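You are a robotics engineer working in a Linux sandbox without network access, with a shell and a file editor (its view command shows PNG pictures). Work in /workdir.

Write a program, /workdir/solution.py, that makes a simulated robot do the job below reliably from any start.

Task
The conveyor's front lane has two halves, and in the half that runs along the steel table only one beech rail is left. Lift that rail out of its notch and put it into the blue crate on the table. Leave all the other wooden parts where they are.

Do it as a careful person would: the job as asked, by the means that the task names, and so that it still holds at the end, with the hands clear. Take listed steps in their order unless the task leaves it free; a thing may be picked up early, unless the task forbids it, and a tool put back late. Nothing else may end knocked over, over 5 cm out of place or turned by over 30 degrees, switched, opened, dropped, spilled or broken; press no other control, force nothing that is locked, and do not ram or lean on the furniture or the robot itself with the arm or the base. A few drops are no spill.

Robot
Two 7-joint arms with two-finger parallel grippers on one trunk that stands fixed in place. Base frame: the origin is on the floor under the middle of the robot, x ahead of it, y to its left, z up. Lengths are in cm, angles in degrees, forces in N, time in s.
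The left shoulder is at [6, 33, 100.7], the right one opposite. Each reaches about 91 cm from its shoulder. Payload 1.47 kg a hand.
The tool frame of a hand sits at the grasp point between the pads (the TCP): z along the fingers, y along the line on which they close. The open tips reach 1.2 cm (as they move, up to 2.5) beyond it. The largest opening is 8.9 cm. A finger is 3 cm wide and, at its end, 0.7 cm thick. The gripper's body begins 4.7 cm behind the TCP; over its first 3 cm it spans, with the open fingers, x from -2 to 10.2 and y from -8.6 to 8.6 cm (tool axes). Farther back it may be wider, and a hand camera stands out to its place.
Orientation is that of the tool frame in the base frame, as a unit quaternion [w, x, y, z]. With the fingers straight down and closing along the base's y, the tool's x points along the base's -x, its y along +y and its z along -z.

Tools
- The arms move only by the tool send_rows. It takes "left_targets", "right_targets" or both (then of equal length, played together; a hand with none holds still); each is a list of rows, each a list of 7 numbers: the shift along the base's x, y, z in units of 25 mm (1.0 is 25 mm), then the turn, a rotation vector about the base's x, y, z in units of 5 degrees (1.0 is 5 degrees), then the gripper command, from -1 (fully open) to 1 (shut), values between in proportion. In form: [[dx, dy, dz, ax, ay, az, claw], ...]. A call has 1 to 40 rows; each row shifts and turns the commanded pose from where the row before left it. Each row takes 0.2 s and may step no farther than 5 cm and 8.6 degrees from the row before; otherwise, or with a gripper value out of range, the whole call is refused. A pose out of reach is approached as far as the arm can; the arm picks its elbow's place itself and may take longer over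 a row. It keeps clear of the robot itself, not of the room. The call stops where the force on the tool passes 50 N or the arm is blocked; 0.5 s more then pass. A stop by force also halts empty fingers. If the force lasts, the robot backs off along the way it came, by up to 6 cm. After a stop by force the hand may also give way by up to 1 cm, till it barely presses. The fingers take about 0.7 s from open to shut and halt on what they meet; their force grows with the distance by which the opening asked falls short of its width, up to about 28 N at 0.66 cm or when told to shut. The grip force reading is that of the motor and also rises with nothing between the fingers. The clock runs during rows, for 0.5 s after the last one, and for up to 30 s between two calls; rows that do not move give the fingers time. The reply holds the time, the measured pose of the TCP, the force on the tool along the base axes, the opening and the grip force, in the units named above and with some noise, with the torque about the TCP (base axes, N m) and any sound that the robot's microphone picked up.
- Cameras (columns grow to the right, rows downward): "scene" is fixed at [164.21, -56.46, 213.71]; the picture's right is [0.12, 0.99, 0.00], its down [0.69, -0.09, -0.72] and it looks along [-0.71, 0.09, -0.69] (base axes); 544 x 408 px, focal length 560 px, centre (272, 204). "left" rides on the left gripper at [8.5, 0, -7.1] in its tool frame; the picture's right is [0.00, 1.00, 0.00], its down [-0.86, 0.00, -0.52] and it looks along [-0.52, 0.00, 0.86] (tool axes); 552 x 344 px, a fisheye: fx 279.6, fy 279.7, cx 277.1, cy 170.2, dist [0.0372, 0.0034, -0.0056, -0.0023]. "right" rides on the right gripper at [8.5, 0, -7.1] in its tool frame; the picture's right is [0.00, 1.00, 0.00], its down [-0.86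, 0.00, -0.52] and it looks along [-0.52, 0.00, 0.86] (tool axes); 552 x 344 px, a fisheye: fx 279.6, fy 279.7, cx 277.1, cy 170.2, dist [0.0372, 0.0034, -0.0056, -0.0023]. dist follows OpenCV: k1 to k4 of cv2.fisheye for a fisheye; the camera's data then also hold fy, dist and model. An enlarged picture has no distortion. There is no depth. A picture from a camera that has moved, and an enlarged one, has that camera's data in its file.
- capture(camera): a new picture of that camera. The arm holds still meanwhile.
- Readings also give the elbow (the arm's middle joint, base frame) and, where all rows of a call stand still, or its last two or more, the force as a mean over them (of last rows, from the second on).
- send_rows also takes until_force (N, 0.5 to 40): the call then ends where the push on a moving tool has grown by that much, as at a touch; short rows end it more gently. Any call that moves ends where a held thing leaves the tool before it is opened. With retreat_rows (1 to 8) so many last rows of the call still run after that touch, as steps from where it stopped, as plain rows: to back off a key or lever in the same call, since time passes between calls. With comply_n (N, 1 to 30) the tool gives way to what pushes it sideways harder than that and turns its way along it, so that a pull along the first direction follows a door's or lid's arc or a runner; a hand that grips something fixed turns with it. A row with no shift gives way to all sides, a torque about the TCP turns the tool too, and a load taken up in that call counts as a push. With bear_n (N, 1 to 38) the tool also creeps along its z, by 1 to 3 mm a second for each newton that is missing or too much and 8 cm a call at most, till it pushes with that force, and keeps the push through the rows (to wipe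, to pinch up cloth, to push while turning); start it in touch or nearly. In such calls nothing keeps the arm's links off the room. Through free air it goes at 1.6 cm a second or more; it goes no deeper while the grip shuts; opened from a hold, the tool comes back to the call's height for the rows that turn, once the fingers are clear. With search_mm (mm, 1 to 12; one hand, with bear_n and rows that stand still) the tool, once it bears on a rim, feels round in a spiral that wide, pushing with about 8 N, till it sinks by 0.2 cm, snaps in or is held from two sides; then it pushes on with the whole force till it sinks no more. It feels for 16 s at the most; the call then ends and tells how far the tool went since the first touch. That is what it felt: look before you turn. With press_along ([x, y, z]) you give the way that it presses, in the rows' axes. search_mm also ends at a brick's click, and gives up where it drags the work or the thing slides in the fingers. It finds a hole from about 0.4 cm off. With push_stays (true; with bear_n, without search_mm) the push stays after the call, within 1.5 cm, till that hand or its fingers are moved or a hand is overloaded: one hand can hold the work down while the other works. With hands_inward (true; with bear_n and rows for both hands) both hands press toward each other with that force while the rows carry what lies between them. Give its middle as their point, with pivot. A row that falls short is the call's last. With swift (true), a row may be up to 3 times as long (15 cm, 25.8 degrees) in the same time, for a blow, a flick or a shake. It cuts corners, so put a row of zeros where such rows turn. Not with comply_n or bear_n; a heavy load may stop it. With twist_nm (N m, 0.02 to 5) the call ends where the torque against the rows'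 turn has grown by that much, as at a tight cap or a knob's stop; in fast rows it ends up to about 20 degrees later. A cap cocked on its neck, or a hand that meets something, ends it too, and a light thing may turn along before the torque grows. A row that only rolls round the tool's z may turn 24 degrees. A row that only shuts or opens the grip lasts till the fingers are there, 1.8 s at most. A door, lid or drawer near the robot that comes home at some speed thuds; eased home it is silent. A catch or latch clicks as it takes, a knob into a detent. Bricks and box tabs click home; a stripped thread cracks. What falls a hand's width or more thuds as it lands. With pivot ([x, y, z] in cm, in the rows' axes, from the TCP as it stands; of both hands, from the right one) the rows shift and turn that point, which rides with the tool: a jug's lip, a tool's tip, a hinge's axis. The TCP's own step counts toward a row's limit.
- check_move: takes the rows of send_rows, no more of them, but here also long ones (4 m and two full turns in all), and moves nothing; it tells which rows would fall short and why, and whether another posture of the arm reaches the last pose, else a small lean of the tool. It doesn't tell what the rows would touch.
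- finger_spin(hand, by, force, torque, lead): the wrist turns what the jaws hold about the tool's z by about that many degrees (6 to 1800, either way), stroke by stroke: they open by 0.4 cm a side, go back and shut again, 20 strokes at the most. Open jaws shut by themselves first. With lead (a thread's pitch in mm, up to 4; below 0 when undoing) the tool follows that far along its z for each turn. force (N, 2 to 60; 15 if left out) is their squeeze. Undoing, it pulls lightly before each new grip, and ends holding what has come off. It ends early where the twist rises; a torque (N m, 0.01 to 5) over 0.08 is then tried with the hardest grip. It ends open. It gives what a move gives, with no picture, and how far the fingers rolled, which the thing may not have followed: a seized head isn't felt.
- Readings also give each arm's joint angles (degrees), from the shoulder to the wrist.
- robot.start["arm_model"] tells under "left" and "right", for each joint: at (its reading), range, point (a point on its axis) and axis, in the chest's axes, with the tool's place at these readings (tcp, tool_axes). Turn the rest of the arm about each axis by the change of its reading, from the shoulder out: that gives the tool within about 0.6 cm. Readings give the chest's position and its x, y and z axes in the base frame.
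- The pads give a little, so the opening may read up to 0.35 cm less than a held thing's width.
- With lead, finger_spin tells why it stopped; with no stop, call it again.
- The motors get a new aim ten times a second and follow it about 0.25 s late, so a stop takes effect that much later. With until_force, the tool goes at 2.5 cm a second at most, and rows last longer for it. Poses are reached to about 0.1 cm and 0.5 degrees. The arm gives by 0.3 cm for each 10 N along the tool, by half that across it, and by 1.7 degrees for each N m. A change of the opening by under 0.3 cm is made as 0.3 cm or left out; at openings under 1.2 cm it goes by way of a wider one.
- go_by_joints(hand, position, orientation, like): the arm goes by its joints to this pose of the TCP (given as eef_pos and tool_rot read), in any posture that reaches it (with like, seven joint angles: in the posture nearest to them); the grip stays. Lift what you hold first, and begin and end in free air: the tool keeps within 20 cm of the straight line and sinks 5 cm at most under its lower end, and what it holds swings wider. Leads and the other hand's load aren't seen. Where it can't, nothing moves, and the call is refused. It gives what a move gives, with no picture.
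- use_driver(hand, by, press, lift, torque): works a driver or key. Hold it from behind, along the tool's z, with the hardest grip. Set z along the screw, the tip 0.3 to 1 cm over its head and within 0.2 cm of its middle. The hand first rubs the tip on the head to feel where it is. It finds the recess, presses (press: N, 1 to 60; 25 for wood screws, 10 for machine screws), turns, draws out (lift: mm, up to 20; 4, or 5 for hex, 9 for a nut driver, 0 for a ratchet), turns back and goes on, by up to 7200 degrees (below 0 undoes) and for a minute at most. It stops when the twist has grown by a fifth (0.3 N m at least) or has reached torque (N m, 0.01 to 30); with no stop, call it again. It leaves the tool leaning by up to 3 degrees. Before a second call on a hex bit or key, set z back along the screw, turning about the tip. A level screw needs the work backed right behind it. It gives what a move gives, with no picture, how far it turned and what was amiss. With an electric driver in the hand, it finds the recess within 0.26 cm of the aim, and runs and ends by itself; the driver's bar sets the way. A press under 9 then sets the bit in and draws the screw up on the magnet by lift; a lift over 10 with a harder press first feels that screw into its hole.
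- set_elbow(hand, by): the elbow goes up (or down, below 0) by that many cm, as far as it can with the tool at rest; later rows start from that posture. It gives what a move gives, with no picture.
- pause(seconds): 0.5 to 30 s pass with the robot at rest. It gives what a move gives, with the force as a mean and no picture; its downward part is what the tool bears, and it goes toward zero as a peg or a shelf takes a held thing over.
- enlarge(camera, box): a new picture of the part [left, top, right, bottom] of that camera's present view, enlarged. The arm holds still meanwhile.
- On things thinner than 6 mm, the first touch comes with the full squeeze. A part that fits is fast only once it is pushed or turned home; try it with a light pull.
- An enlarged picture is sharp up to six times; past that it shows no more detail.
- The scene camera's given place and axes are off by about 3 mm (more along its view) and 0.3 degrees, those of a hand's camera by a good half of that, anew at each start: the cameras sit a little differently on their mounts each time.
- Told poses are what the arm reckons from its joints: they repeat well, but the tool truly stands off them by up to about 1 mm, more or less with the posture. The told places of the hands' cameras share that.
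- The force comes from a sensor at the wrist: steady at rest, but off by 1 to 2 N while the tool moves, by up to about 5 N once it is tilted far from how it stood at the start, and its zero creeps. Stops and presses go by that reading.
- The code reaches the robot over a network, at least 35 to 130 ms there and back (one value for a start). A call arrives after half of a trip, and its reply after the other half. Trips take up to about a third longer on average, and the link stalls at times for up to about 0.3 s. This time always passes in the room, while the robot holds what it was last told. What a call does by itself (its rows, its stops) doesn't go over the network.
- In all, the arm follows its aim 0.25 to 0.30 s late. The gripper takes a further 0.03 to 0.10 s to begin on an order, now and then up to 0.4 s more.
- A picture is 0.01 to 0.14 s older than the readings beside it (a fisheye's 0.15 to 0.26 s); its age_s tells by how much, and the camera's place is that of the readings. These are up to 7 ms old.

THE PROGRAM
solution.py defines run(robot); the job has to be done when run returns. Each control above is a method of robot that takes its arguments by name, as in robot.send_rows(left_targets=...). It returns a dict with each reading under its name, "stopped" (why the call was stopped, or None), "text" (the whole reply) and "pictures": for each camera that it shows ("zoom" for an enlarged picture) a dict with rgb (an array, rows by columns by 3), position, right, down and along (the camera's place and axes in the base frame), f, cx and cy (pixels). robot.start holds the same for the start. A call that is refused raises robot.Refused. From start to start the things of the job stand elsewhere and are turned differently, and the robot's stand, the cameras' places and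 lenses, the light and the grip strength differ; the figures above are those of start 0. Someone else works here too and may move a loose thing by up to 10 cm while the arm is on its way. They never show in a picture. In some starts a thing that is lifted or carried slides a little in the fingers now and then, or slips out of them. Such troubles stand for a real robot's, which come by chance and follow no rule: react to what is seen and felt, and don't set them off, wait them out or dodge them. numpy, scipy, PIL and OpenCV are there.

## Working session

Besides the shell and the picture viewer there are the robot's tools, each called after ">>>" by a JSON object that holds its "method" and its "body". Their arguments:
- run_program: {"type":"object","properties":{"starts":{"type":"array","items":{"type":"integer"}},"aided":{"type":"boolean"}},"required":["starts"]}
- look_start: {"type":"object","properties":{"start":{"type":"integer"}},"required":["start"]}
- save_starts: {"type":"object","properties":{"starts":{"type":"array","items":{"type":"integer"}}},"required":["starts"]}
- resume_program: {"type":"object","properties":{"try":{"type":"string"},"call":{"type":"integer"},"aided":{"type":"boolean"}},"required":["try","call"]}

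Start 0 reads:
time: 0.0
left_eef_pos: [31.91, -2.29, 114.9]
left_tool_rot: [0.001, 0.0, 1.0, -0.001]
left_contact_force: [0.0, 0.0, 0.0]
left_ft_torque: [0.0, 0.0, 0.0]
left_finger_gap: 8.88
left_grasp_force: 0.1
left_joint angles: [44.9, -5.9, 8.1, 93.4, 0.8, 92.4, -127.0]
left_elbow: [7.01, 30.88, 130.4]
right_eef_pos: [39.08, -43.25, 117.73]
right_tool_rot: [0.0, 0.0, 1.0, 0.0]
right_contact_force: [0.0, 0.0, 0.0]
right_ft_torque: [0.0, 0.0, 0.0]
right_finger_gap: 8.88
right_grasp_force: 0.1
right_joint angles: [-73.3, -30.0, 36.8, 102.4, 17.9, 101.9, 143.5]
right_elbow: [5.78, -21.6, 128.2]
chest position: [-0.01, -0.01, 100.71]
chest axes: [[1.0, -0.0002, 0.0], [0.0002, 1.0, 0.0], [0.0, 0.0, 1.0]]
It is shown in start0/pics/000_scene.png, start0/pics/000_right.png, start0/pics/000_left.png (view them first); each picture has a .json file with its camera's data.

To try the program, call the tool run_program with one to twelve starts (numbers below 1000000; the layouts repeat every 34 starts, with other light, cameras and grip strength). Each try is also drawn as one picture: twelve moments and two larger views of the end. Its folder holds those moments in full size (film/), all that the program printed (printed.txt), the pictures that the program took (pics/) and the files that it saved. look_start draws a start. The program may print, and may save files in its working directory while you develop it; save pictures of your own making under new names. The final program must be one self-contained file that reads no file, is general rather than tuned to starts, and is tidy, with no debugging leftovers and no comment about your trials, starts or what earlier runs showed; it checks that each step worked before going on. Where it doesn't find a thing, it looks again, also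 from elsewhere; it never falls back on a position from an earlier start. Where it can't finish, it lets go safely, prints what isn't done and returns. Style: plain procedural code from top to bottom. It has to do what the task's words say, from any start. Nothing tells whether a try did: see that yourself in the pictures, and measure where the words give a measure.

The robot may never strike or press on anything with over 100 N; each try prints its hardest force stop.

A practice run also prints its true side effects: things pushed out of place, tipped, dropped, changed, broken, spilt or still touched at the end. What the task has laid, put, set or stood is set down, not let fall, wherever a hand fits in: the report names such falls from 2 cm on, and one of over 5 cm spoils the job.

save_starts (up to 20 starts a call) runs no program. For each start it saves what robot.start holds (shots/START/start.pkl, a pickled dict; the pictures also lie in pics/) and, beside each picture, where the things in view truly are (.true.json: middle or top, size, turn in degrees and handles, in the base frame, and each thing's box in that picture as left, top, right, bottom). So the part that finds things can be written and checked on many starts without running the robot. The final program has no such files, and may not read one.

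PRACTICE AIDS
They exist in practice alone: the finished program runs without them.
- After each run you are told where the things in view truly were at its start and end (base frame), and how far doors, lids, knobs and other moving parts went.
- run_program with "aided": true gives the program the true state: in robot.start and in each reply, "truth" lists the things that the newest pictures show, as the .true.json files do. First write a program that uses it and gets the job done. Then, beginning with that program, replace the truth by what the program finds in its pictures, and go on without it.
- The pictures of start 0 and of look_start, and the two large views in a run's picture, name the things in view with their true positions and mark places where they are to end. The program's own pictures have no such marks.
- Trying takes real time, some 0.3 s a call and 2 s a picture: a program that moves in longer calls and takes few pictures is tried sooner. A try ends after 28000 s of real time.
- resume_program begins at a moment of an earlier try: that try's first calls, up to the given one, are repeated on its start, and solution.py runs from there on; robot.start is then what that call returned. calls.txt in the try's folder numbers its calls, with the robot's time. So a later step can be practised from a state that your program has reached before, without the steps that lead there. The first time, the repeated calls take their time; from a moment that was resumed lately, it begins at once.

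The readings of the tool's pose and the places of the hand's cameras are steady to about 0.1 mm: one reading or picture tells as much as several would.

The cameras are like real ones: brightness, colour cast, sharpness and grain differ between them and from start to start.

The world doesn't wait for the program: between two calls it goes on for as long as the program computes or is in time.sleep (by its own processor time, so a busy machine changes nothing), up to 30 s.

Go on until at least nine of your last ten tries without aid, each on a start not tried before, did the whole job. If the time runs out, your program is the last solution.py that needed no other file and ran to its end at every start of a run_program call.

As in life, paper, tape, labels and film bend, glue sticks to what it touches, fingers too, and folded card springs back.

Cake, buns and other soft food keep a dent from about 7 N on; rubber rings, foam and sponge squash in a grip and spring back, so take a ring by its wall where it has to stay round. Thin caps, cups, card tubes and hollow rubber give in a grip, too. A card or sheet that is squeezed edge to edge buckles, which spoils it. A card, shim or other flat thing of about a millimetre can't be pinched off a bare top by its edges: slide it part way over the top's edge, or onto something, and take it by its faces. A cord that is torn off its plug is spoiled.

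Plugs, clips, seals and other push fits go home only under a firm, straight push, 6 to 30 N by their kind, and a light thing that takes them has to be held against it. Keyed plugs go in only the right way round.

```bash
cd /workdir; ls -laR . | head -60; cat start0/pics/*.json; nproc; python3 -V
```

```text
.:
total 16
drwxr-xr-x  4 agent agent 4096 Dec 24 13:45 .
drwxr-xr-x 22 root  root  4096 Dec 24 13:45 ..
drwxr-xr-x  2 agent agent 4096 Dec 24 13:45 pics
drwxr-xr-x  3 agent agent 4096 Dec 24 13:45 start0

./pics:
total 8
drwxr-xr-x 2 agent agent 4096 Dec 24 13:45 .
drwxr-xr-x 4 agent agent 4096 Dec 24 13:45 ..

./start0:
total 12
drwxr-xr-x 3 agent agent 4096 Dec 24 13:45 .
drwxr-xr-x 4 agent agent 4096 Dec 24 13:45 ..
drwxr-xr-x 2 agent agent 4096 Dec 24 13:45 pics

./start0/pics:
total 896
drwxr-xr-x 2 agent agent   4096 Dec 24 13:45 .
drwxr-xr-x 3 agent agent   4096 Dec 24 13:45 ..
-rw-r--r-- 1 agent agent    271 Jan  1  1970 000_left.json
-rw-r--r-- 1 agent agent 264504 Jan  1  1970 000_left.png
-rw-r--r-- 1 agent agent    272 Jan  1  1970 000_right.json
-rw-r--r-- 1 agent agent 284338 Jan  1  1970 000_right.png
-rw-r--r-- 1 agent agent    194 Jan  1  1970 000_scene.json
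-rw-r--r-- 1 agent agent 342066 Jan  1  1970 000_scene.png
{"position": [23.33, -2.22, 121.96], "right": [0.0012, 1.0, -0.0027], "down": [0.8558, 0.0003, 0.5173], "along": [0.5173, -0.0029, -0.8558], "f": 279.6, "cx": 277.1, "cy": 170.2, "fy": 279.7, "dist": [0.0372, 0.0034, -0.0056, -0.0023], "model": "fisheye", "age_s": 0.233}{"position": [30.46, -43.26, 124.85], "right": [0.0015, 1.0, -0.0001], "down": [0.8562, -0.0013, 0.5167], "along": [0.5167, -0.001, -0.8562], "f": 279.6, "cx": 277.1, "cy": 170.2, "fy": 279.7, "dist": [0.0372, 0.0034, -0.0056, -0.0023], "model": "fisheye", "age_s": 0.209}{"position": [164.21, -56.46, 213.71], "right": [0.1238, 0.9923, 0.0], "down": [0.6896, -0.086, -0.7191], "along": [-0.7135, 0.089, -0.6949], "f": 560.5, "cx": 272.0, "cy": 204.0, "age_s": 0.11}2
Python 3.13.15
```

View /workdir/start0/pics/000_scene.png

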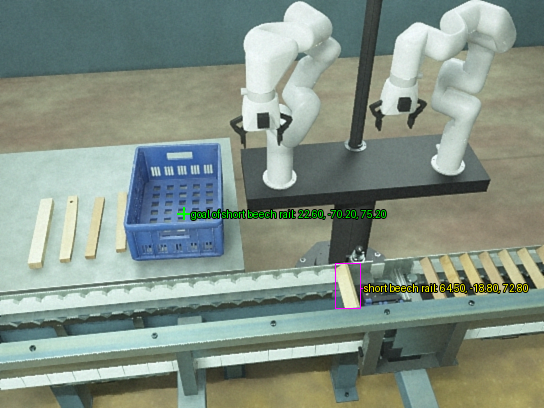

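View /workdir/start0/pics/000_right.png

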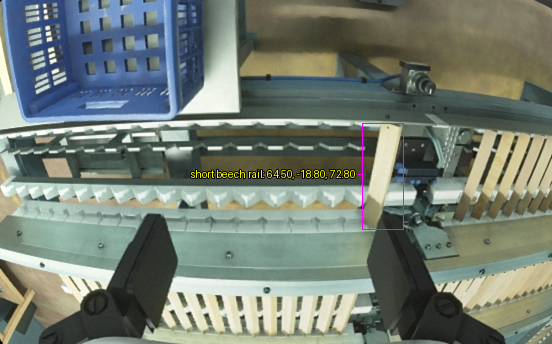

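View /workdir/start0/pics/000_left.png

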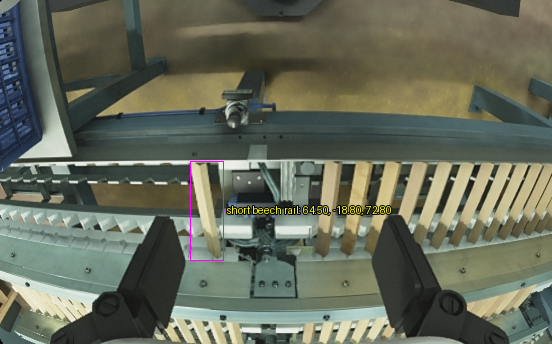

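>>> {"method": "save_starts", "body": {"starts": [0,1,2,3,4,5,6,7,8,9,10,11,12,13,14,15,16,17,18,19]}}

```text
shots/0: start.pkl, pics/000_scene.true.json, pics/000_right.true.json, pics/000_left.true.json
shots/1: start.pkl, pics/000_scene.true.json, pics/000_right.true.json, pics/000_left.true.json
shots/2: start.pkl, pics/000_scene.true.json, pics/000_right.true.json, pics/000_left.true.json
shots/3: start.pkl, pics/000_scene.true.json, pics/000_right.true.json, pics/000_left.true.json
shots/4: start.pkl, pics/000_scene.true.json, pics/000_right.true.json, pics/000_left.true.json
shots/5: start.pkl, pics/000_scene.true.json, pics/000_right.true.json, pics/000_left.true.json
shots/6: start.pkl, pics/000_scene.true.json, pics/000_right.true.json, pics/000_left.true.json
shots/7: start.pkl, pics/000_scene.true.json, pics/000_right.true.json, pics/000_left.true.json
shots/8: start.pkl, pics/000_scene.true.json, pics/000_right.true.json, pics/000_left.true.json
shots/9: start.pkl, pics/000_scene.true.json, pics/000_right.true.json, pics/000_left.true.json
shots/10: start.pkl, pics/000_scene.true.json, pics/000_right.true.json, pics/000_left.true.json
shots/11: start.pkl, pics/000_scene.true.json, pics/000_right.true.json, pics/000_left.true.json
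shots/12: start.pkl, pics/000_scene.true.json, pics/000_right.true.json, pics/000_left.true.json
shots/13: start.pkl, pics/000_scene.true.json, pics/000_right.true.json, pics/000_left.true.json
shots/14: start.pkl, pics/000_scene.true.json, pics/000_right.true.json, pics/000_left.true.json
shots/15: start.pkl, pics/000_scene.true.json, pics/000_right.true.json, pics/000_left.true.json
shots/16: start.pkl, pics/000_scene.true.json, pics/000_right.true.json, pics/000_left.true.json
shots/17: start.pkl, pics/000_scene.true.json, pics/000_right.true.json, pics/000_left.true.json
shots/18: start.pkl, pics/000_scene.true.json, pics/000_right.true.json, pics/000_left.true.json
shots/19: start.pkl, pics/000_scene.true.json, pics/000_right.true.json, pics/000_left.true.json
```

>>> {"method": "look_start", "body": {"start": 1}}

```text
time: 0.0
left_eef_pos: [36.9, 13.08, 115.73]
left_tool_rot: [0.0, 0.0, 1.0, 0.0]
left_contact_force: [0.0, 0.0, 0.0]
left_ft_torque: [0.0, 0.0, 0.0]
left_finger_gap: 8.89
left_grasp_force: 0.0
left_joint angles: [66.7, -21.3, -25.4, 104.2, -9.0, 95.2, -138.0]
left_elbow: [5.61, 39.59, 129.71]
right_eef_pos: [35.65, -16.16, 120.51]
right_tool_rot: [0.0, -0.001, 1.0, 0.001]
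right_contact_force: [0.0, 0.0, 0.0]
right_ft_torque: [0.0, 0.0, 0.0]
right_finger_gap: 8.89
right_grasp_force: 0.1
right_joint angles: [71.1, -24.3, -28.1, 97.0, -11.5, 104.4, -137.8]
right_elbow: [5.78, -41.21, 129.31]
chest position: [-0.0, -0.02, 100.69]
chest axes: [[1.0, 0.0004, 0.0], [-0.0004, 1.0, 0.0], [0.0, 0.0, 1.0]]
pictures: runs/002_start1/pics/000_scene.png, runs/002_start1/pics/000_right.png, runs/002_start1/pics/000_left.png
```

>>> {"method": "save_starts", "body": {"starts": [20,21,22,23,24,25,26,27,28,29,30,31,32,33]}}

```text
shots/20: start.pkl, pics/000_scene.true.json, pics/000_right.true.json, pics/000_left.true.json
shots/21: start.pkl, pics/000_scene.true.json, pics/000_right.true.json, pics/000_left.true.json
shots/22: start.pkl, pics/000_scene.true.json, pics/000_right.true.json, pics/000_left.true.json
shots/23: start.pkl, pics/000_scene.true.json, pics/000_right.true.json, pics/000_left.true.json
shots/24: start.pkl, pics/000_scene.true.json, pics/000_right.true.json, pics/000_left.true.json
shots/25: start.pkl, pics/000_scene.true.json, pics/000_right.true.json, pics/000_left.true.json
shots/26: start.pkl, pics/000_scene.true.json, pics/000_right.true.json, pics/000_left.true.json
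shots/27: start.pkl, pics/000_scene.true.json, pics/000_right.true.json, pics/000_left.true.json
shots/28: start.pkl, pics/000_scene.true.json, pics/000_right.true.json, pics/000_left.true.json
shots/29: start.pkl, pics/000_scene.true.json, pics/000_right.true.json, pics/000_left.true.json
shots/30: start.pkl, pics/000_scene.true.json, pics/000_right.true.json, pics/000_left.true.json
shots/31: start.pkl, pics/000_scene.true.json, pics/000_right.true.json, pics/000_left.true.json
shots/32: start.pkl, pics/000_scene.true.json, pics/000_right.true.json, pics/000_left.true.json
shots/33: start.pkl, pics/000_scene.true.json, pics/000_right.true.json, pics/000_left.true.json
```

```bash
cd /workdir; ls -R shots/0; for f in shots/0/pics/*.true.json; do echo $f; cat $f; echo; done; python3 -c "
import pickle
d=pickle.load(open('shots/0/start.pkl','rb'))
for k,v in d.items():
    if k=='pictures':
        for c,p in v.items(): print(c,{a:(b if a!='rgb' else b.shape) for a,b in p.items()})
    else: print(k,v)
"
```

```text
shots/0:
pics
start.pkl

shots/0/pics:
000_left.json
000_left.png
000_left.true.json
000_right.json
000_right.png
000_right.true.json
000_scene.json
000_scene.png
000_scene.true.json
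shots/0/pics/000_left.true.json
{"time_s": 0.0, "things": [{"name": "short beech rail", "centre": [64.5, -18.8, 72.8], "size": [28.0, 4.2, 1.8], "yaw": 0.0, "tilt": 45, "foot_top_z": [70.7, 74.9], "box": [190, 161, 223, 260]}, {"name": "good crate", "top": [22.6, -70.2, 75.2], "size": [36.2, 26.2], "yaw": 177.0}]}
shots/0/pics/000_right.true.json
{"time_s": 0.0, "things": [{"name": "short beech rail", "centre": [64.5, -18.8, 72.8], "size": [28.0, 4.2, 1.8], "yaw": 0.0, "tilt": 45, "foot_top_z": [70.7, 74.9], "box": [362, 123, 403, 229]}, {"name": "good crate", "top": [22.6, -70.2, 75.2], "size": [36.2, 26.2], "yaw": 177.0}]}
shots/0/pics/000_scene.true.json
{"time_s": 0.0, "things": [{"name": "short beech rail", "centre": [64.5, -18.8, 72.8], "size": [28.0, 4.2, 1.8], "yaw": 0.0, "tilt": 45, "foot_top_z": [70.7, 74.9], "box": [335, 263, 360, 308]}, {"name": "good crate", "top": [22.6, -70.2, 75.2], "size": [36.2, 26.2], "yaw": 177.0}]}
stopped None
text time: 0.0
left_eef_pos: [31.91, -2.29, 114.9]
left_tool_rot: [0.001, 0.0, 1.0, -0.001]
left_contact_force: [0.0, 0.0, 0.0]
left_ft_torque: [0.0, 0.0, 0.0]
left_finger_gap: 8.88
left_grasp_force: 0.1
left_joint angles: [44.9, -5.9, 8.1, 93.4, 0.8, 92.4, -127.0]
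left_elbow: [7.01, 30.88, 130.4]
right_eef_pos: [39.08, -43.25, 117.73]
right_tool_rot: [0.0, 0.0, 1.0, 0.0]
right_contact_force: [0.0, 0.0, 0.0]
right_ft_torque: [0.0, 0.0, 0.0]
right_finger_gap: 8.88
right_grasp_force: 0.1
right_joint angles: [-73.3, -30.0, 36.8, 102.4, 17.9, 101.9, 143.5]
right_elbow: [5.78, -21.6, 128.2]
chest position: [-0.01, -0.01, 100.71]
chest axes: [[1.0, -0.0002, 0.0], [0.0002, 1.0, 0.0], [0.0, 0.0, 1.0]]
time 0.0
left_eef_pos [31.91, -2.29, 114.9]
left_tool_rot [0.001, 0.0, 1.0, -0.001]
left_contact_force [0.0, 0.0, 0.0]
left_ft_torque [0.0, 0.0, 0.0]
left_finger_gap 8.88
left_grasp_force 0.1
left_joint angles [44.9, -5.9, 8.1, 93.4, 0.8, 92.4, -127.0]
left_elbow [7.01, 30.88, 130.4]
right_eef_pos [39.08, -43.25, 117.73]
right_tool_rot [0.0, 0.0, 1.0, 0.0]
right_contact_force [0.0, 0.0, 0.0]
right_ft_torque [0.0, 0.0, 0.0]
right_finger_gap 8.88
right_grasp_force 0.1
right_joint angles [-73.3, -30.0, 36.8, 102.4, 17.9, 101.9, 143.5]
right_elbow [5.78, -21.6, 128.2]
chest position [-0.01, -0.01, 100.71]
chest axes [[1.0, -0.0002, 0.0], [0.0002, 1.0, 0.0], [0.0, 0.0, 1.0]]
scene {'position': array([164.21, -56.46, 213.71]), 'right': array([0.1238, 0.9923, 0.    ]), 'down': array([ 0.6896, -0.086 , -0.7191]), 'along': array([-0.7135,  0.089 , -0.6949]), 'f': 560.5, 'cx': 272.0, 'cy': 204.0, 'age_s': 0.11, 'rgb': (408, 544, 3)}
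right {'position': array([ 30.46, -43.26, 124.85]), 'right': array([ 1.5e-03,  1.0e+00, -1.0e-04]), 'down': array([ 0.8562, -0.0013,  0.5167]), 'along': array([ 0.5167, -0.001 , -0.8562]), 'f': 279.6, 'cx': 277.1, 'cy': 170.2, 'fy': 279.7, 'dist': array([ 0.0372,  0.0034, -0.0056, -0.0023]), 'model': 'fisheye', 'age_s': 0.209, 'rgb': (344, 552, 3)}
left {'position': array([ 23.33,  -2.22, 121.96]), 'right': array([ 0.0012,  1.    , -0.0027]), 'down': array([8.558e-01, 3.000e-04, 5.173e-01]), 'along': array([ 0.5173, -0.0029, -0.8558]), 'f': 279.6, 'cx': 277.1, 'cy': 170.2, 'fy': 279.7, 'dist': array([ 0.0372,  0.0034, -0.0056, -0.0023]), 'model': 'fisheye', 'age_s': 0.233, 'rgb': (344, 552, 3)}
arm_model {'left': {'at': [44.86, -5.89, 8.14, 93.37, 0.84, 92.35, -127.02], 'range': [[-175.0, 175.0], [-116.0, 118.0], [-175.0, 175.0], [-3.0, 181.0], [-175.0, 175.0], [-95.0, 178.0], [-175.0, 175.0]], 'point': [[6.0, 33.0, 0.0], [6.0, 33.0, 0.0], [3.87, 35.12, 29.15], [7.01, 30.95, 29.68], [27.31, 3.82, 38.89], [27.31, 3.82, 38.89], [31.9, -2.26, 29.2]], 'axis': [[0.0, 0.0, -1.0], [0.7054, 0.7088, 0.0], [0.0727, -0.0724, -0.9947], [0.7981, 0.6023, 0.0145], [-0.6013, 0.7978, -0.0429], [0.7986, 0.6019, -0.0002], [-0.001, 0.0016, 1.0]], 'slides': [False, False, False, False, False, False, False], 'tcp': [31.91, -2.29, 14.22], 'tool_axes': [[-1.0, 0.0002, -0.001], [0.0002, 1.0, -0.0016], [0.001, -0.0016, -1.0]]}, 'right': {'at': [-73.29, -29.96, 36.82, 102.35, 17.85, 101.86, 143.49], 'range': [[-175.0, 175.0], [-116.0, 118.0], [-175.0, 175.0], [-3.0, 181.0], [-175.0, 175.0], [-95.0, 178.0], [-175.0, 175.0]], 'point': [[6.0, -33.0, 0.0], [6.0, -33.0, 0.0], [1.79, -18.98, 25.38], [5.85, -21.57, 27.48], [32.97, -38.72, 41.73], [32.97, -38.72, 41.73], [39.08, -43.24, 32.03]], 'axis': [[0.0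, 0.0, 1.0], [0.9578, 0.2875, 0.0], [-0.1436, 0.4784, 0.8663], [0.6175, 0.7274, -0.2993], [0.7862, -0.5829, 0.2053], [0.5954, 0.8034, 0.0008], [0.0002, 0.0008, -1.0]], 'slides': [False, False, False, False, False, False, False], 'tcp': [39.09, -43.23, 17.05], 'tool_axes': [[-1.0, 0.0006, -0.0002], [0.0006, 1.0, 0.0008], [0.0002, 0.0008, -1.0]]}}
```

```bash
cd /workdir; cat > summ.py <<'E'
import pickle,json,numpy as np
for s in range(34):
    d=pickle.load(open(f'shots/{s}/start.pkl','rb'))
    t=json.load(open(f'shots/{s}/pics/000_scene.true.json'))['things']
    print(s,[(x['name'][:6],x.get('centre',x.get('top')),x['size'],x['yaw'],x.get('tilt')) for x in t], d['left_eef_pos'],d['right_eef_pos'],d['pictures']['scene']['position'], d['chest position'])
E
python3 summ.py
python3 - <<'E'
from PIL import Image
for k in range(3):
    W=Image.new('RGB',(544*3,408*4))
    for i in range(12):
        s=k*12+i
        if s<34: W.paste(Image.open(f'/workdir/shots/{s}/pics/000_scene.png'),(544*(i%3),408*(i//3)))
    W.save(f'/workdir/pics/m{k}.png')
E
```

```text
0 [('short ', [64.5, -18.8, 72.8], [28.0, 4.2, 1.8], 0.0, 45), ('good c', [22.6, -70.2, 75.2], [36.2, 26.2], 177.0, None)] [31.91, -2.29, 114.9] [39.08, -43.25, 117.73] [164.21 -56.46 213.71] [-0.01, -0.01, 100.71]
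1 [('short ', [58.9, 32.4, 72.8], [28.0, 4.2, 1.8], 45.0, 45), ('good c', [56.1, -41.8, 75.2], [36.2, 26.2], -140.0, None)] [36.9, 13.08, 115.73] [35.65, -16.16, 120.51] [101.77  32.71 176.56] [-0.0, -0.02, 100.69]
2 [('short ', [65.9, 39.5, 72.8], [28.0, 4.2, 1.8], 45.0, 45), ('good c', [68.9, -26.4, 75.2], [36.2, 26.2], -127.0, None)] [35.74, 16.08, 115.52] [37.63, -10.87, 118.42] [122.85  90.25 178.65] [-0.0, -0.03, 100.7]
3 [('short ', [62.4, 35.9, 72.8], [28.0, 4.2, 1.8], 45.0, 45), ('good c', [71.3, -19.4, 75.2], [36.2, 26.2], -128.0, None)] [34.72, 18.09, 119.49] [38.04, -9.48, 116.32] [108.5   91.34 179.92] [-0.0, 0.01, 100.7]
4 [('short ', [69.5, 35.9, 72.8], [28.0, 4.2, 1.8], 45.0, 45), ('good c', [59.6, -38.8, 75.2], [36.2, 26.2], 64.0, None)] [35.44, 16.63, 115.35] [34.72, -18.07, 120.27] [ 92.77  50.07 179.31] [-0.0, 0.02, 100.7]
5 [('short ', [62.4, 35.9, 72.8], [28.0, 4.2, 1.8], 45.0, 45), ('good c', [64.9, -27.8, 75.2], [36.2, 26.2], 65.0, None)] [36.04, 15.28, 118.14] [35.9, -15.6, 119.17] [119.04  52.55 155.25] [-0.01, -0.01, 100.69]
6 [('short ', [65.9, 32.4, 72.8], [28.0, 4.2, 1.8], 45.0, 45), ('good c', [67.0, -29.1, 75.2], [36.2, 26.2], -127.0, None)] [35.23, 17.14, 121.75] [35.49, -16.49, 115.06] [123.34  52.15 149.12] [0.01, 0.0, 100.69]
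7 [('short ', [65.9, 39.5, 72.8], [28.0, 4.2, 1.8], 45.0, 45), ('good c', [74.0, -19.9, 75.2], [36.2, 26.2], 52.0, None)] [33.22, 20.61, 120.99] [38.43, -7.59, 120.1] [130.38  59.98 196.55] [0.01, -0.01, 100.7]
8 [('short ', [62.4, 28.9, 72.8], [28.0, 4.2, 1.8], 45.0, 45), ('good c', [70.6, -28.5, 75.2], [36.2, 26.2], -113.0, None)] [35.91, 15.63, 120.41] [34.57, -18.4, 121.7] [ 77.29 -56.33 173.71] [-0.0, -0.01, 100.7]
9 [('short ', [69.5, 35.9, 72.8], [28.0, 4.2, 1.8], 45.0, 45), ('good c', [66.0, -34.3, 75.2], [36.2, 26.2], 140.0, None)] [36.95, 12.98, 119.27] [36.36, -14.59, 116.91] [100.15 -93.94 187.77] [-0.01, 0.01, 100.7]
10 [('short ', [62.4, 28.9, 72.8], [28.0, 4.2, 1.8], 45.0, 45), ('good c', [58.5, -37.5, 75.2], [36.2, 26.2], 44.0, None)] [36.09, 15.23, 115.97] [35.14, -17.14, 121.57] [122.01  11.68 166.43] [0.01, -0.01, 100.7]
11 [('short ', [66.0, 39.4, 72.8], [28.0, 4.2, 1.8], 45.0, 45), ('good c', [72.3, -21.4, 75.2], [36.2, 26.2], -138.0, None)] [32.79, 21.4, 115.97] [36.81, -13.4, 113.23] [153.78 -42.82 177.53] [-0.01, -0.01, 100.7]Traceback (most recent call last):
  File "/workdir/summ.py", line 5, in <module>
    print(s,[(x['name'][:6],x.get('centre',x.get('top')),x['size'],x['yaw'],x.get('tilt')) for x in t], d['left_eef_pos'],d['right_eef_pos'],d['pictures']['scene']['position'], d['chest position'])
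                                                         ~^^^^^^^^
KeyError: 'size'
```

View /workdir/pics/m0.png

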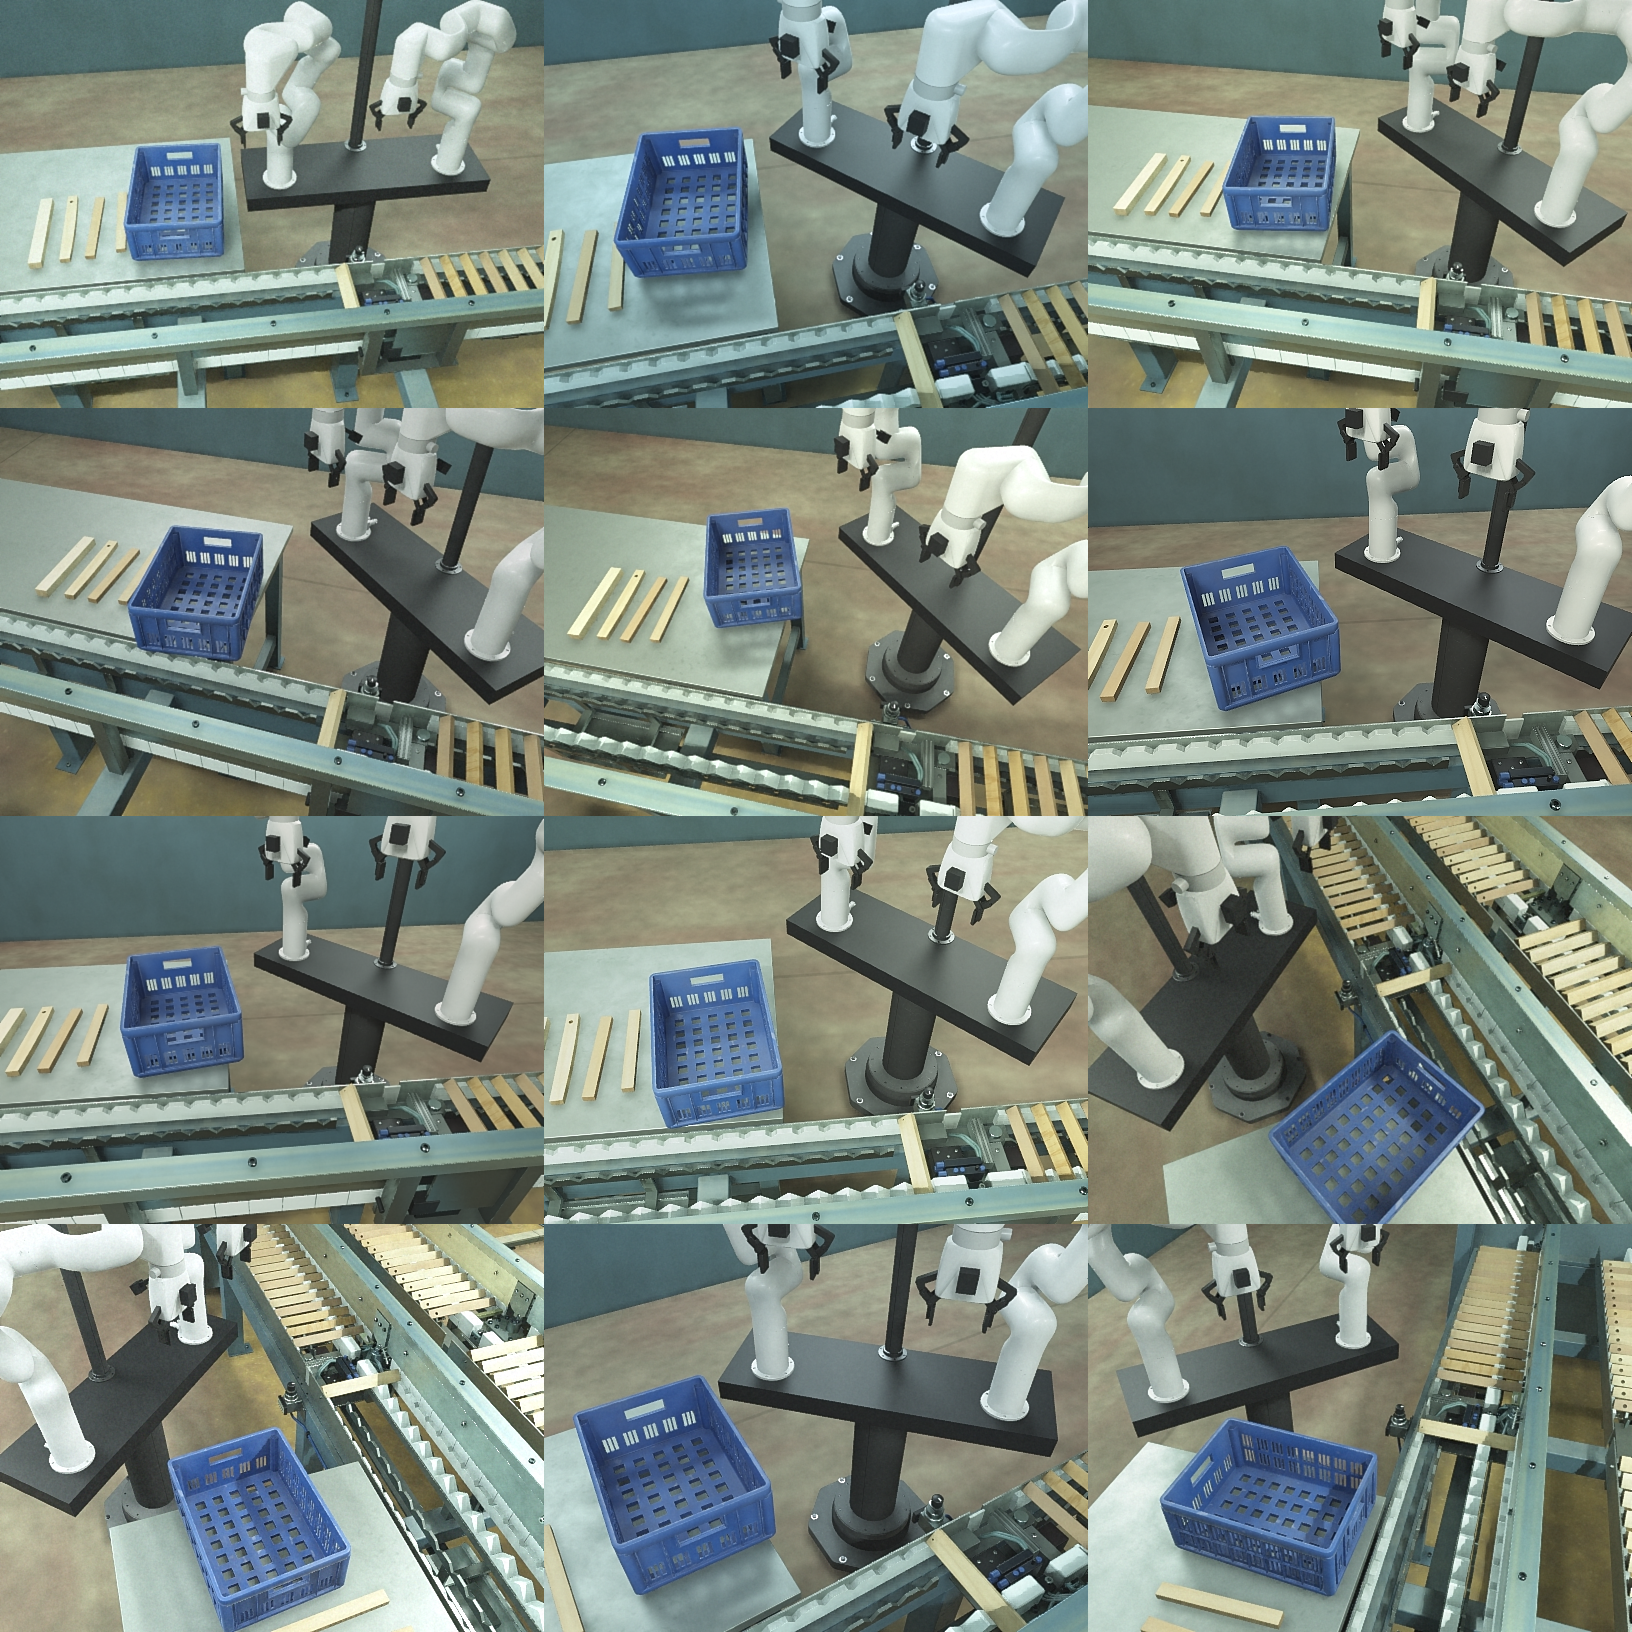

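```bash
cd /workdir; cat > summ.py <<'E'
import pickle,json,numpy as np
for s in range(34):
    d=pickle.load(open(f'shots/{s}/start.pkl','rb'))
    t=json.load(open(f'shots/{s}/pics/000_scene.true.json'))['things']
    print(s,[(x['name'][:6],x.get('centre',x.get('top')),x.get('size'),x.get('yaw'),x.get('tilt')) for x in t], d['left_eef_pos'],d['right_eef_pos'],d['pictures']['scene']['position'])
E
python3 summ.py; cat shots/12/pics/*true.json
```

```text
0 [('short ', [64.5, -18.8, 72.8], [28.0, 4.2, 1.8], 0.0, 45), ('good c', [22.6, -70.2, 75.2], [36.2, 26.2], 177.0, None)] [31.91, -2.29, 114.9] [39.08, -43.25, 117.73] [164.21 -56.46 213.71]
1 [('short ', [58.9, 32.4, 72.8], [28.0, 4.2, 1.8], 45.0, 45), ('good c', [56.1, -41.8, 75.2], [36.2, 26.2], -140.0, None)] [36.9, 13.08, 115.73] [35.65, -16.16, 120.51] [101.77  32.71 176.56]
2 [('short ', [65.9, 39.5, 72.8], [28.0, 4.2, 1.8], 45.0, 45), ('good c', [68.9, -26.4, 75.2], [36.2, 26.2], -127.0, None)] [35.74, 16.08, 115.52] [37.63, -10.87, 118.42] [122.85  90.25 178.65]
3 [('short ', [62.4, 35.9, 72.8], [28.0, 4.2, 1.8], 45.0, 45), ('good c', [71.3, -19.4, 75.2], [36.2, 26.2], -128.0, None)] [34.72, 18.09, 119.49] [38.04, -9.48, 116.32] [108.5   91.34 179.92]
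4 [('short ', [69.5, 35.9, 72.8], [28.0, 4.2, 1.8], 45.0, 45), ('good c', [59.6, -38.8, 75.2], [36.2, 26.2], 64.0, None)] [35.44, 16.63, 115.35] [34.72, -18.07, 120.27] [ 92.77  50.07 179.31]
5 [('short ', [62.4, 35.9, 72.8], [28.0, 4.2, 1.8], 45.0, 45), ('good c', [64.9, -27.8, 75.2], [36.2, 26.2], 65.0, None)] [36.04, 15.28, 118.14] [35.9, -15.6, 119.17] [119.04  52.55 155.25]
6 [('short ', [65.9, 32.4, 72.8], [28.0, 4.2, 1.8], 45.0, 45), ('good c', [67.0, -29.1, 75.2], [36.2, 26.2], -127.0, None)] [35.23, 17.14, 121.75] [35.49, -16.49, 115.06] [123.34  52.15 149.12]
7 [('short ', [65.9, 39.5, 72.8], [28.0, 4.2, 1.8], 45.0, 45), ('good c', [74.0, -19.9, 75.2], [36.2, 26.2], 52.0, None)] [33.22, 20.61, 120.99] [38.43, -7.59, 120.1] [130.38  59.98 196.55]
8 [('short ', [62.4, 28.9, 72.8], [28.0, 4.2, 1.8], 45.0, 45), ('good c', [70.6, -28.5, 75.2], [36.2, 26.2], -113.0, None)] [35.91, 15.63, 120.41] [34.57, -18.4, 121.7] [ 77.29 -56.33 173.71]
9 [('short ', [69.5, 35.9, 72.8], [28.0, 4.2, 1.8], 45.0, 45), ('good c', [66.0, -34.3, 75.2], [36.2, 26.2], 140.0, None)] [36.95, 12.98, 119.27] [36.36, -14.59, 116.91] [100.15 -93.94 187.77]
10 [('short ', [62.4, 28.9, 72.8], [28.0, 4.2, 1.8], 45.0, 45), ('good c', [58.5, -37.5, 75.2], [36.2, 26.2], 44.0, None)] [36.09, 15.23, 115.97] [35.14, -17.14, 121.57] [122.01  11.68 166.43]
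11 [('short ', [66.0, 39.4, 72.8], [28.0, 4.2, 1.8], 45.0, 45), ('good c', [72.3, -21.4, 75.2], [36.2, 26.2], -138.0, None)] [32.79, 21.4, 115.97] [36.81, -13.4, 113.23] [153.78 -42.82 177.53]
12 [('short ', [62.4, 35.9, 72.8], [28.0, 4.2, 1.8], 45.0, 45), ('good c', [70.6, -19.5, 75.2], [36.2, 26.2], -149.0, None), ('pressu', [41.1, 26.0, 70.5], None, None, None)] [34.52, 18.55, 113.78] [38.35, -7.81, 122.4] [ 86.16 -54.28 165.29]
13 [('short ', [62.4, 35.9, 72.8], [28.0, 4.2, 1.8], 45.0, 45), ('good c', [57.6, -34.2, 75.2], [36.2, 26.2], 45.0, None)] [36.56, 14.06, 122.34] [36.96, -12.85, 119.13] [ 97.05  52.81 170.15]
14 [('short ', [69.5, 35.9, 72.8], [28.0, 4.2, 1.8], 45.0, 45), ('good c', [66.9, -30.1, 75.2], [36.2, 26.2], 57.0, None)] [34.61, 18.39, 118.77] [35.46, -16.56, 117.63] [134.66 -40.98 152.11]
15 [('short ', [69.5, 35.9, 72.8], [28.0, 4.2, 1.8], 45.0, 45), ('good c', [74.3, -25.1, 75.2], [36.2, 26.2], 24.0, None)] [35.99, 15.47, 117.61] [37.77, -10.38, 116.71] [104.13  93.3  183.98]
16 [('short ', [69.5, 35.9, 72.8], [28.0, 4.2, 1.8], 45.0, 45), ('good c', [71.8, -22.2, 75.2], [36.2, 26.2], 45.0, None)] [33.77, 19.83, 120.15] [36.43, -14.49, 118.84] [ 90.17 -49.3  168.48]
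17 [('short ', [62.4, 35.9, 72.8], [28.0, 4.2, 1.8], 45.0, 45), ('good c', [71.8, -18.4, 75.2], [36.2, 26.2], -139.0, None)] [35.02, 17.6, 119.47] [37.25, -12.07, 119.25] [ 83.66 -69.3  142.43]
18 [('short ', [62.4, 28.9, 72.8], [28.0, 4.2, 1.8], 45.0, 45), ('good c', [59.2, -37.5, 75.2], [36.2, 26.2], -147.0, None), ('pressu', [41.1, 19.0, 70.5], None, None, None)] [35.96, 15.41, 114.81] [36.18, -14.79, 122.02] [ 74.01 -83.16 153.85]
19 [('short ', [62.4, 35.9, 72.8], [28.0, 4.2, 1.8], 45.0, 45), ('good c', [55.3, -36.0, 75.2], [36.2, 26.2], -116.0, None)] [36.19, 15.0, 121.07] [34.44, -18.74, 122.24] [ 97.79  75.06 146.66]
20 [('short ', [69.5, -18.8, 72.8], [28.0, 4.2, 1.8], 0.0, 45), ('good c', [37.6, -65.3, 75.2], [36.2, 26.2], 178.0, None)] [31.96, -1.52, 122.42] [29.64, -40.45, 118.74] [-15.66 -86.96 146.25]
21 [('short ', [69.5, 35.9, 72.8], [28.0, 4.2, 1.8], 45.0, 45), ('good c', [60.5, -36.5, 75.2], [36.2, 26.2], 31.0, None)] [35.12, 17.34, 118.02] [34.33, -18.9, 112.35] [ 80.89 120.67 222.2 ]
22 [('short ', [62.4, 35.9, 72.8], [28.0, 4.2, 1.8], 45.0, 45), ('good c', [64.3, -33.7, 75.2], [36.2, 26.2], 42.0, None)] [34.23, 19.02, 121.45] [36.65, -13.8, 118.91] [120.85  23.67 170.06]
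23 [('short ', [65.9, 32.4, 72.8], [28.0, 4.2, 1.8], 45.0, 45), ('good c', [58.1, -41.1, 75.2], [36.2, 26.2], -39.0, None)] [37.59, 11.0, 121.97] [35.03, -17.54, 112.86] [132.99 -42.99 155.9 ]
24 [('short ', [58.9, 32.4, 72.8], [28.0, 4.2, 1.8], 45.0, 45), ('good c', [50.6, -43.0, 75.2], [36.2, 26.2], 48.0, None)] [36.16, 14.98, 119.77] [33.89, -19.54, 118.19] [109.55 -65.93 152.33]
25 [('short ', [62.4, 28.9, 72.8], [28.0, 4.2, 1.8], 45.0, 45), ('good c', [68.2, -36.5, 75.2], [36.2, 26.2], 44.0, None), ('pressu', [41.1, 19.0, 70.5], None, None, None)] [37.81, 10.34, 112.71] [35.94, -15.52, 122.15] [117.66  55.71 144.63]
26 [('short ', [62.4, 35.9, 72.8], [28.0, 4.2, 1.8], 45.0, 45), ('good c', [68.3, -23.9, 75.2], [36.2, 26.2], -136.0, None)] [34.32, 18.82, 122.05] [37.58, -10.89, 112.29] [ 77.71  71.94 159.96]
27 [('short ', [58.9, 32.4, 72.8], [28.0, 4.2, 1.8], 45.0, 45), ('good c', [52.9, -35.8, 75.2], [36.2, 26.2], 44.0, None)] [35.95, 15.52, 121.11] [34.02, -19.27, 121.2] [110.37 -12.16 175.08]
28 [('short ', [62.4, 35.9, 72.8], [28.0, 4.2, 1.8], 45.0, 45), ('good c', [70.5, -21.5, 75.2], [36.2, 26.2], -39.0, None)] [35.41, 16.66, 117.63] [37.43, -11.47, 119.61] [118.21 -19.1  170.99]
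29 [('short ', [62.4, 35.9, 72.8], [28.0, 4.2, 1.8], 45.0, 45), ('good c', [57.9, -32.6, 75.2], [36.2, 26.2], 42.0, None), ('blue c', [57.9, -32.6, 82.5], [40.0, 30.0, 17.0], 42.0, 0)] [35.04, 17.39, 116.41] [36.55, -14.07, 113.67] [142.62  -3.18 144.24]
30 [('short ', [58.9, 32.4, 72.8], [28.0, 4.2, 1.8], 45.0, 45), ('good c', [69.4, -23.7, 75.2], [36.2, 26.2], 41.0, None), ('pressu', [37.6, 22.5, 70.5], None, None, None)] [34.07, 19.26, 112.15] [37.59, -10.92, 116.55] [ 67.48 -76.15 141.98]
31 [('short ', [62.4, 35.9, 72.8], [28.0, 4.2, 1.8], 45.0, 45), ('good c', [58.3, -38.7, 75.2], [36.2, 26.2], 56.0, None)] [35.91, 15.76, 115.52] [37.03, -12.74, 117.64] [ 83.07  52.86 177.74]
32 [('short ', [62.4, 28.9, 72.8], [28.0, 4.2, 1.8], 45.0, 45), ('good c', [69.3, -29.5, 75.2], [36.2, 26.2], 65.0, None)] [36.85, 13.18, 120.38] [34.78, -17.93, 114.5] [125.27  37.19 154.86]
33 [('short ', [69.5, 35.9, 72.8], [28.0, 4.2, 1.8], 45.0, 45), ('good c', [69.3, -26.8, 75.2], [36.2, 26.2], -126.0, None)] [34.72, 18.03, 118.87] [37.29, -12.03, 119.82] [ 80.37  68.92 164.94]
{"time_s": 0.0, "things": [{"name": "short beech rail", "centre": [62.4, 35.9, 72.8], "size": [28.0, 4.2, 1.8], "yaw": 45.0, "tilt": 45, "foot_top_z": [70.7, 74.9], "box": [309, 154, 384, 232]}, {"name": "good crate", "top": [70.6, -19.5, 75.2], "size": [36.2, 26.2], "yaw": -149.0}, {"name": "pressure knob", "centre": [41.1, 26.0, 70.5], "handles": [[41.1, 26.0, 71.0]], "moves": "turns", "axis": [0.0, 0.0, -1.0], "pivot": [41.1, 26.0, 66.7], "now": 1440.0, "shut_open": [0.0, 1440.0], "box": [308, 89, 325, 109]}]}{"time_s": 0.0, "things": [{"name": "short beech rail", "centre": [62.4, 35.9, 72.8], "size": [28.0, 4.2, 1.8], "yaw": 45.0, "tilt": 45, "foot_top_z": [70.7, 74.9], "box": [413, 123, 466, 198]}, {"name": "good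 crate", "top": [70.6, -19.5, 75.2], "size": [36.2, 26.2], "yaw": -149.0}, {"name": "pressure knob", "centre": [41.1, 26.0, 70.5], "handles": [[41.1, 26.0, 71.0]], "moves": "turns", "axis": [0.0, 0.0, -1.0], "pivot": [41.1, 26.0, 66.7], "now": 1440.0, "shut_open": [0.0, 1440.0], "box": [415, 69, 432, 86]}]}{"time_s": 0.0, "things": [{"name": "short beech rail", "centre": [62.4, 35.9, 72.8], "size": [28.0, 4.2, 1.8], "yaw": 45.0, "tilt": 45, "foot_top_z": [70.7, 74.9], "box": [297, 141, 385, 173]}, {"name": "good crate", "top": [70.6, -19.5, 75.2], "size": [36.2, 26.2], "yaw": -149.0}, {"name": "pressure knob", "centre": [41.1, 26.0, 70.5], "handles": [[41.1, 26.0, 71.0]], "moves": "turns", "axis": [0.0, 0.0, -1.0], "pivot": [41.1, 26.0, 66.7], "now": 1440.0, "shut_open": [0.0, 1440.0], "box": [261, 153, 271, 166]}]}
```

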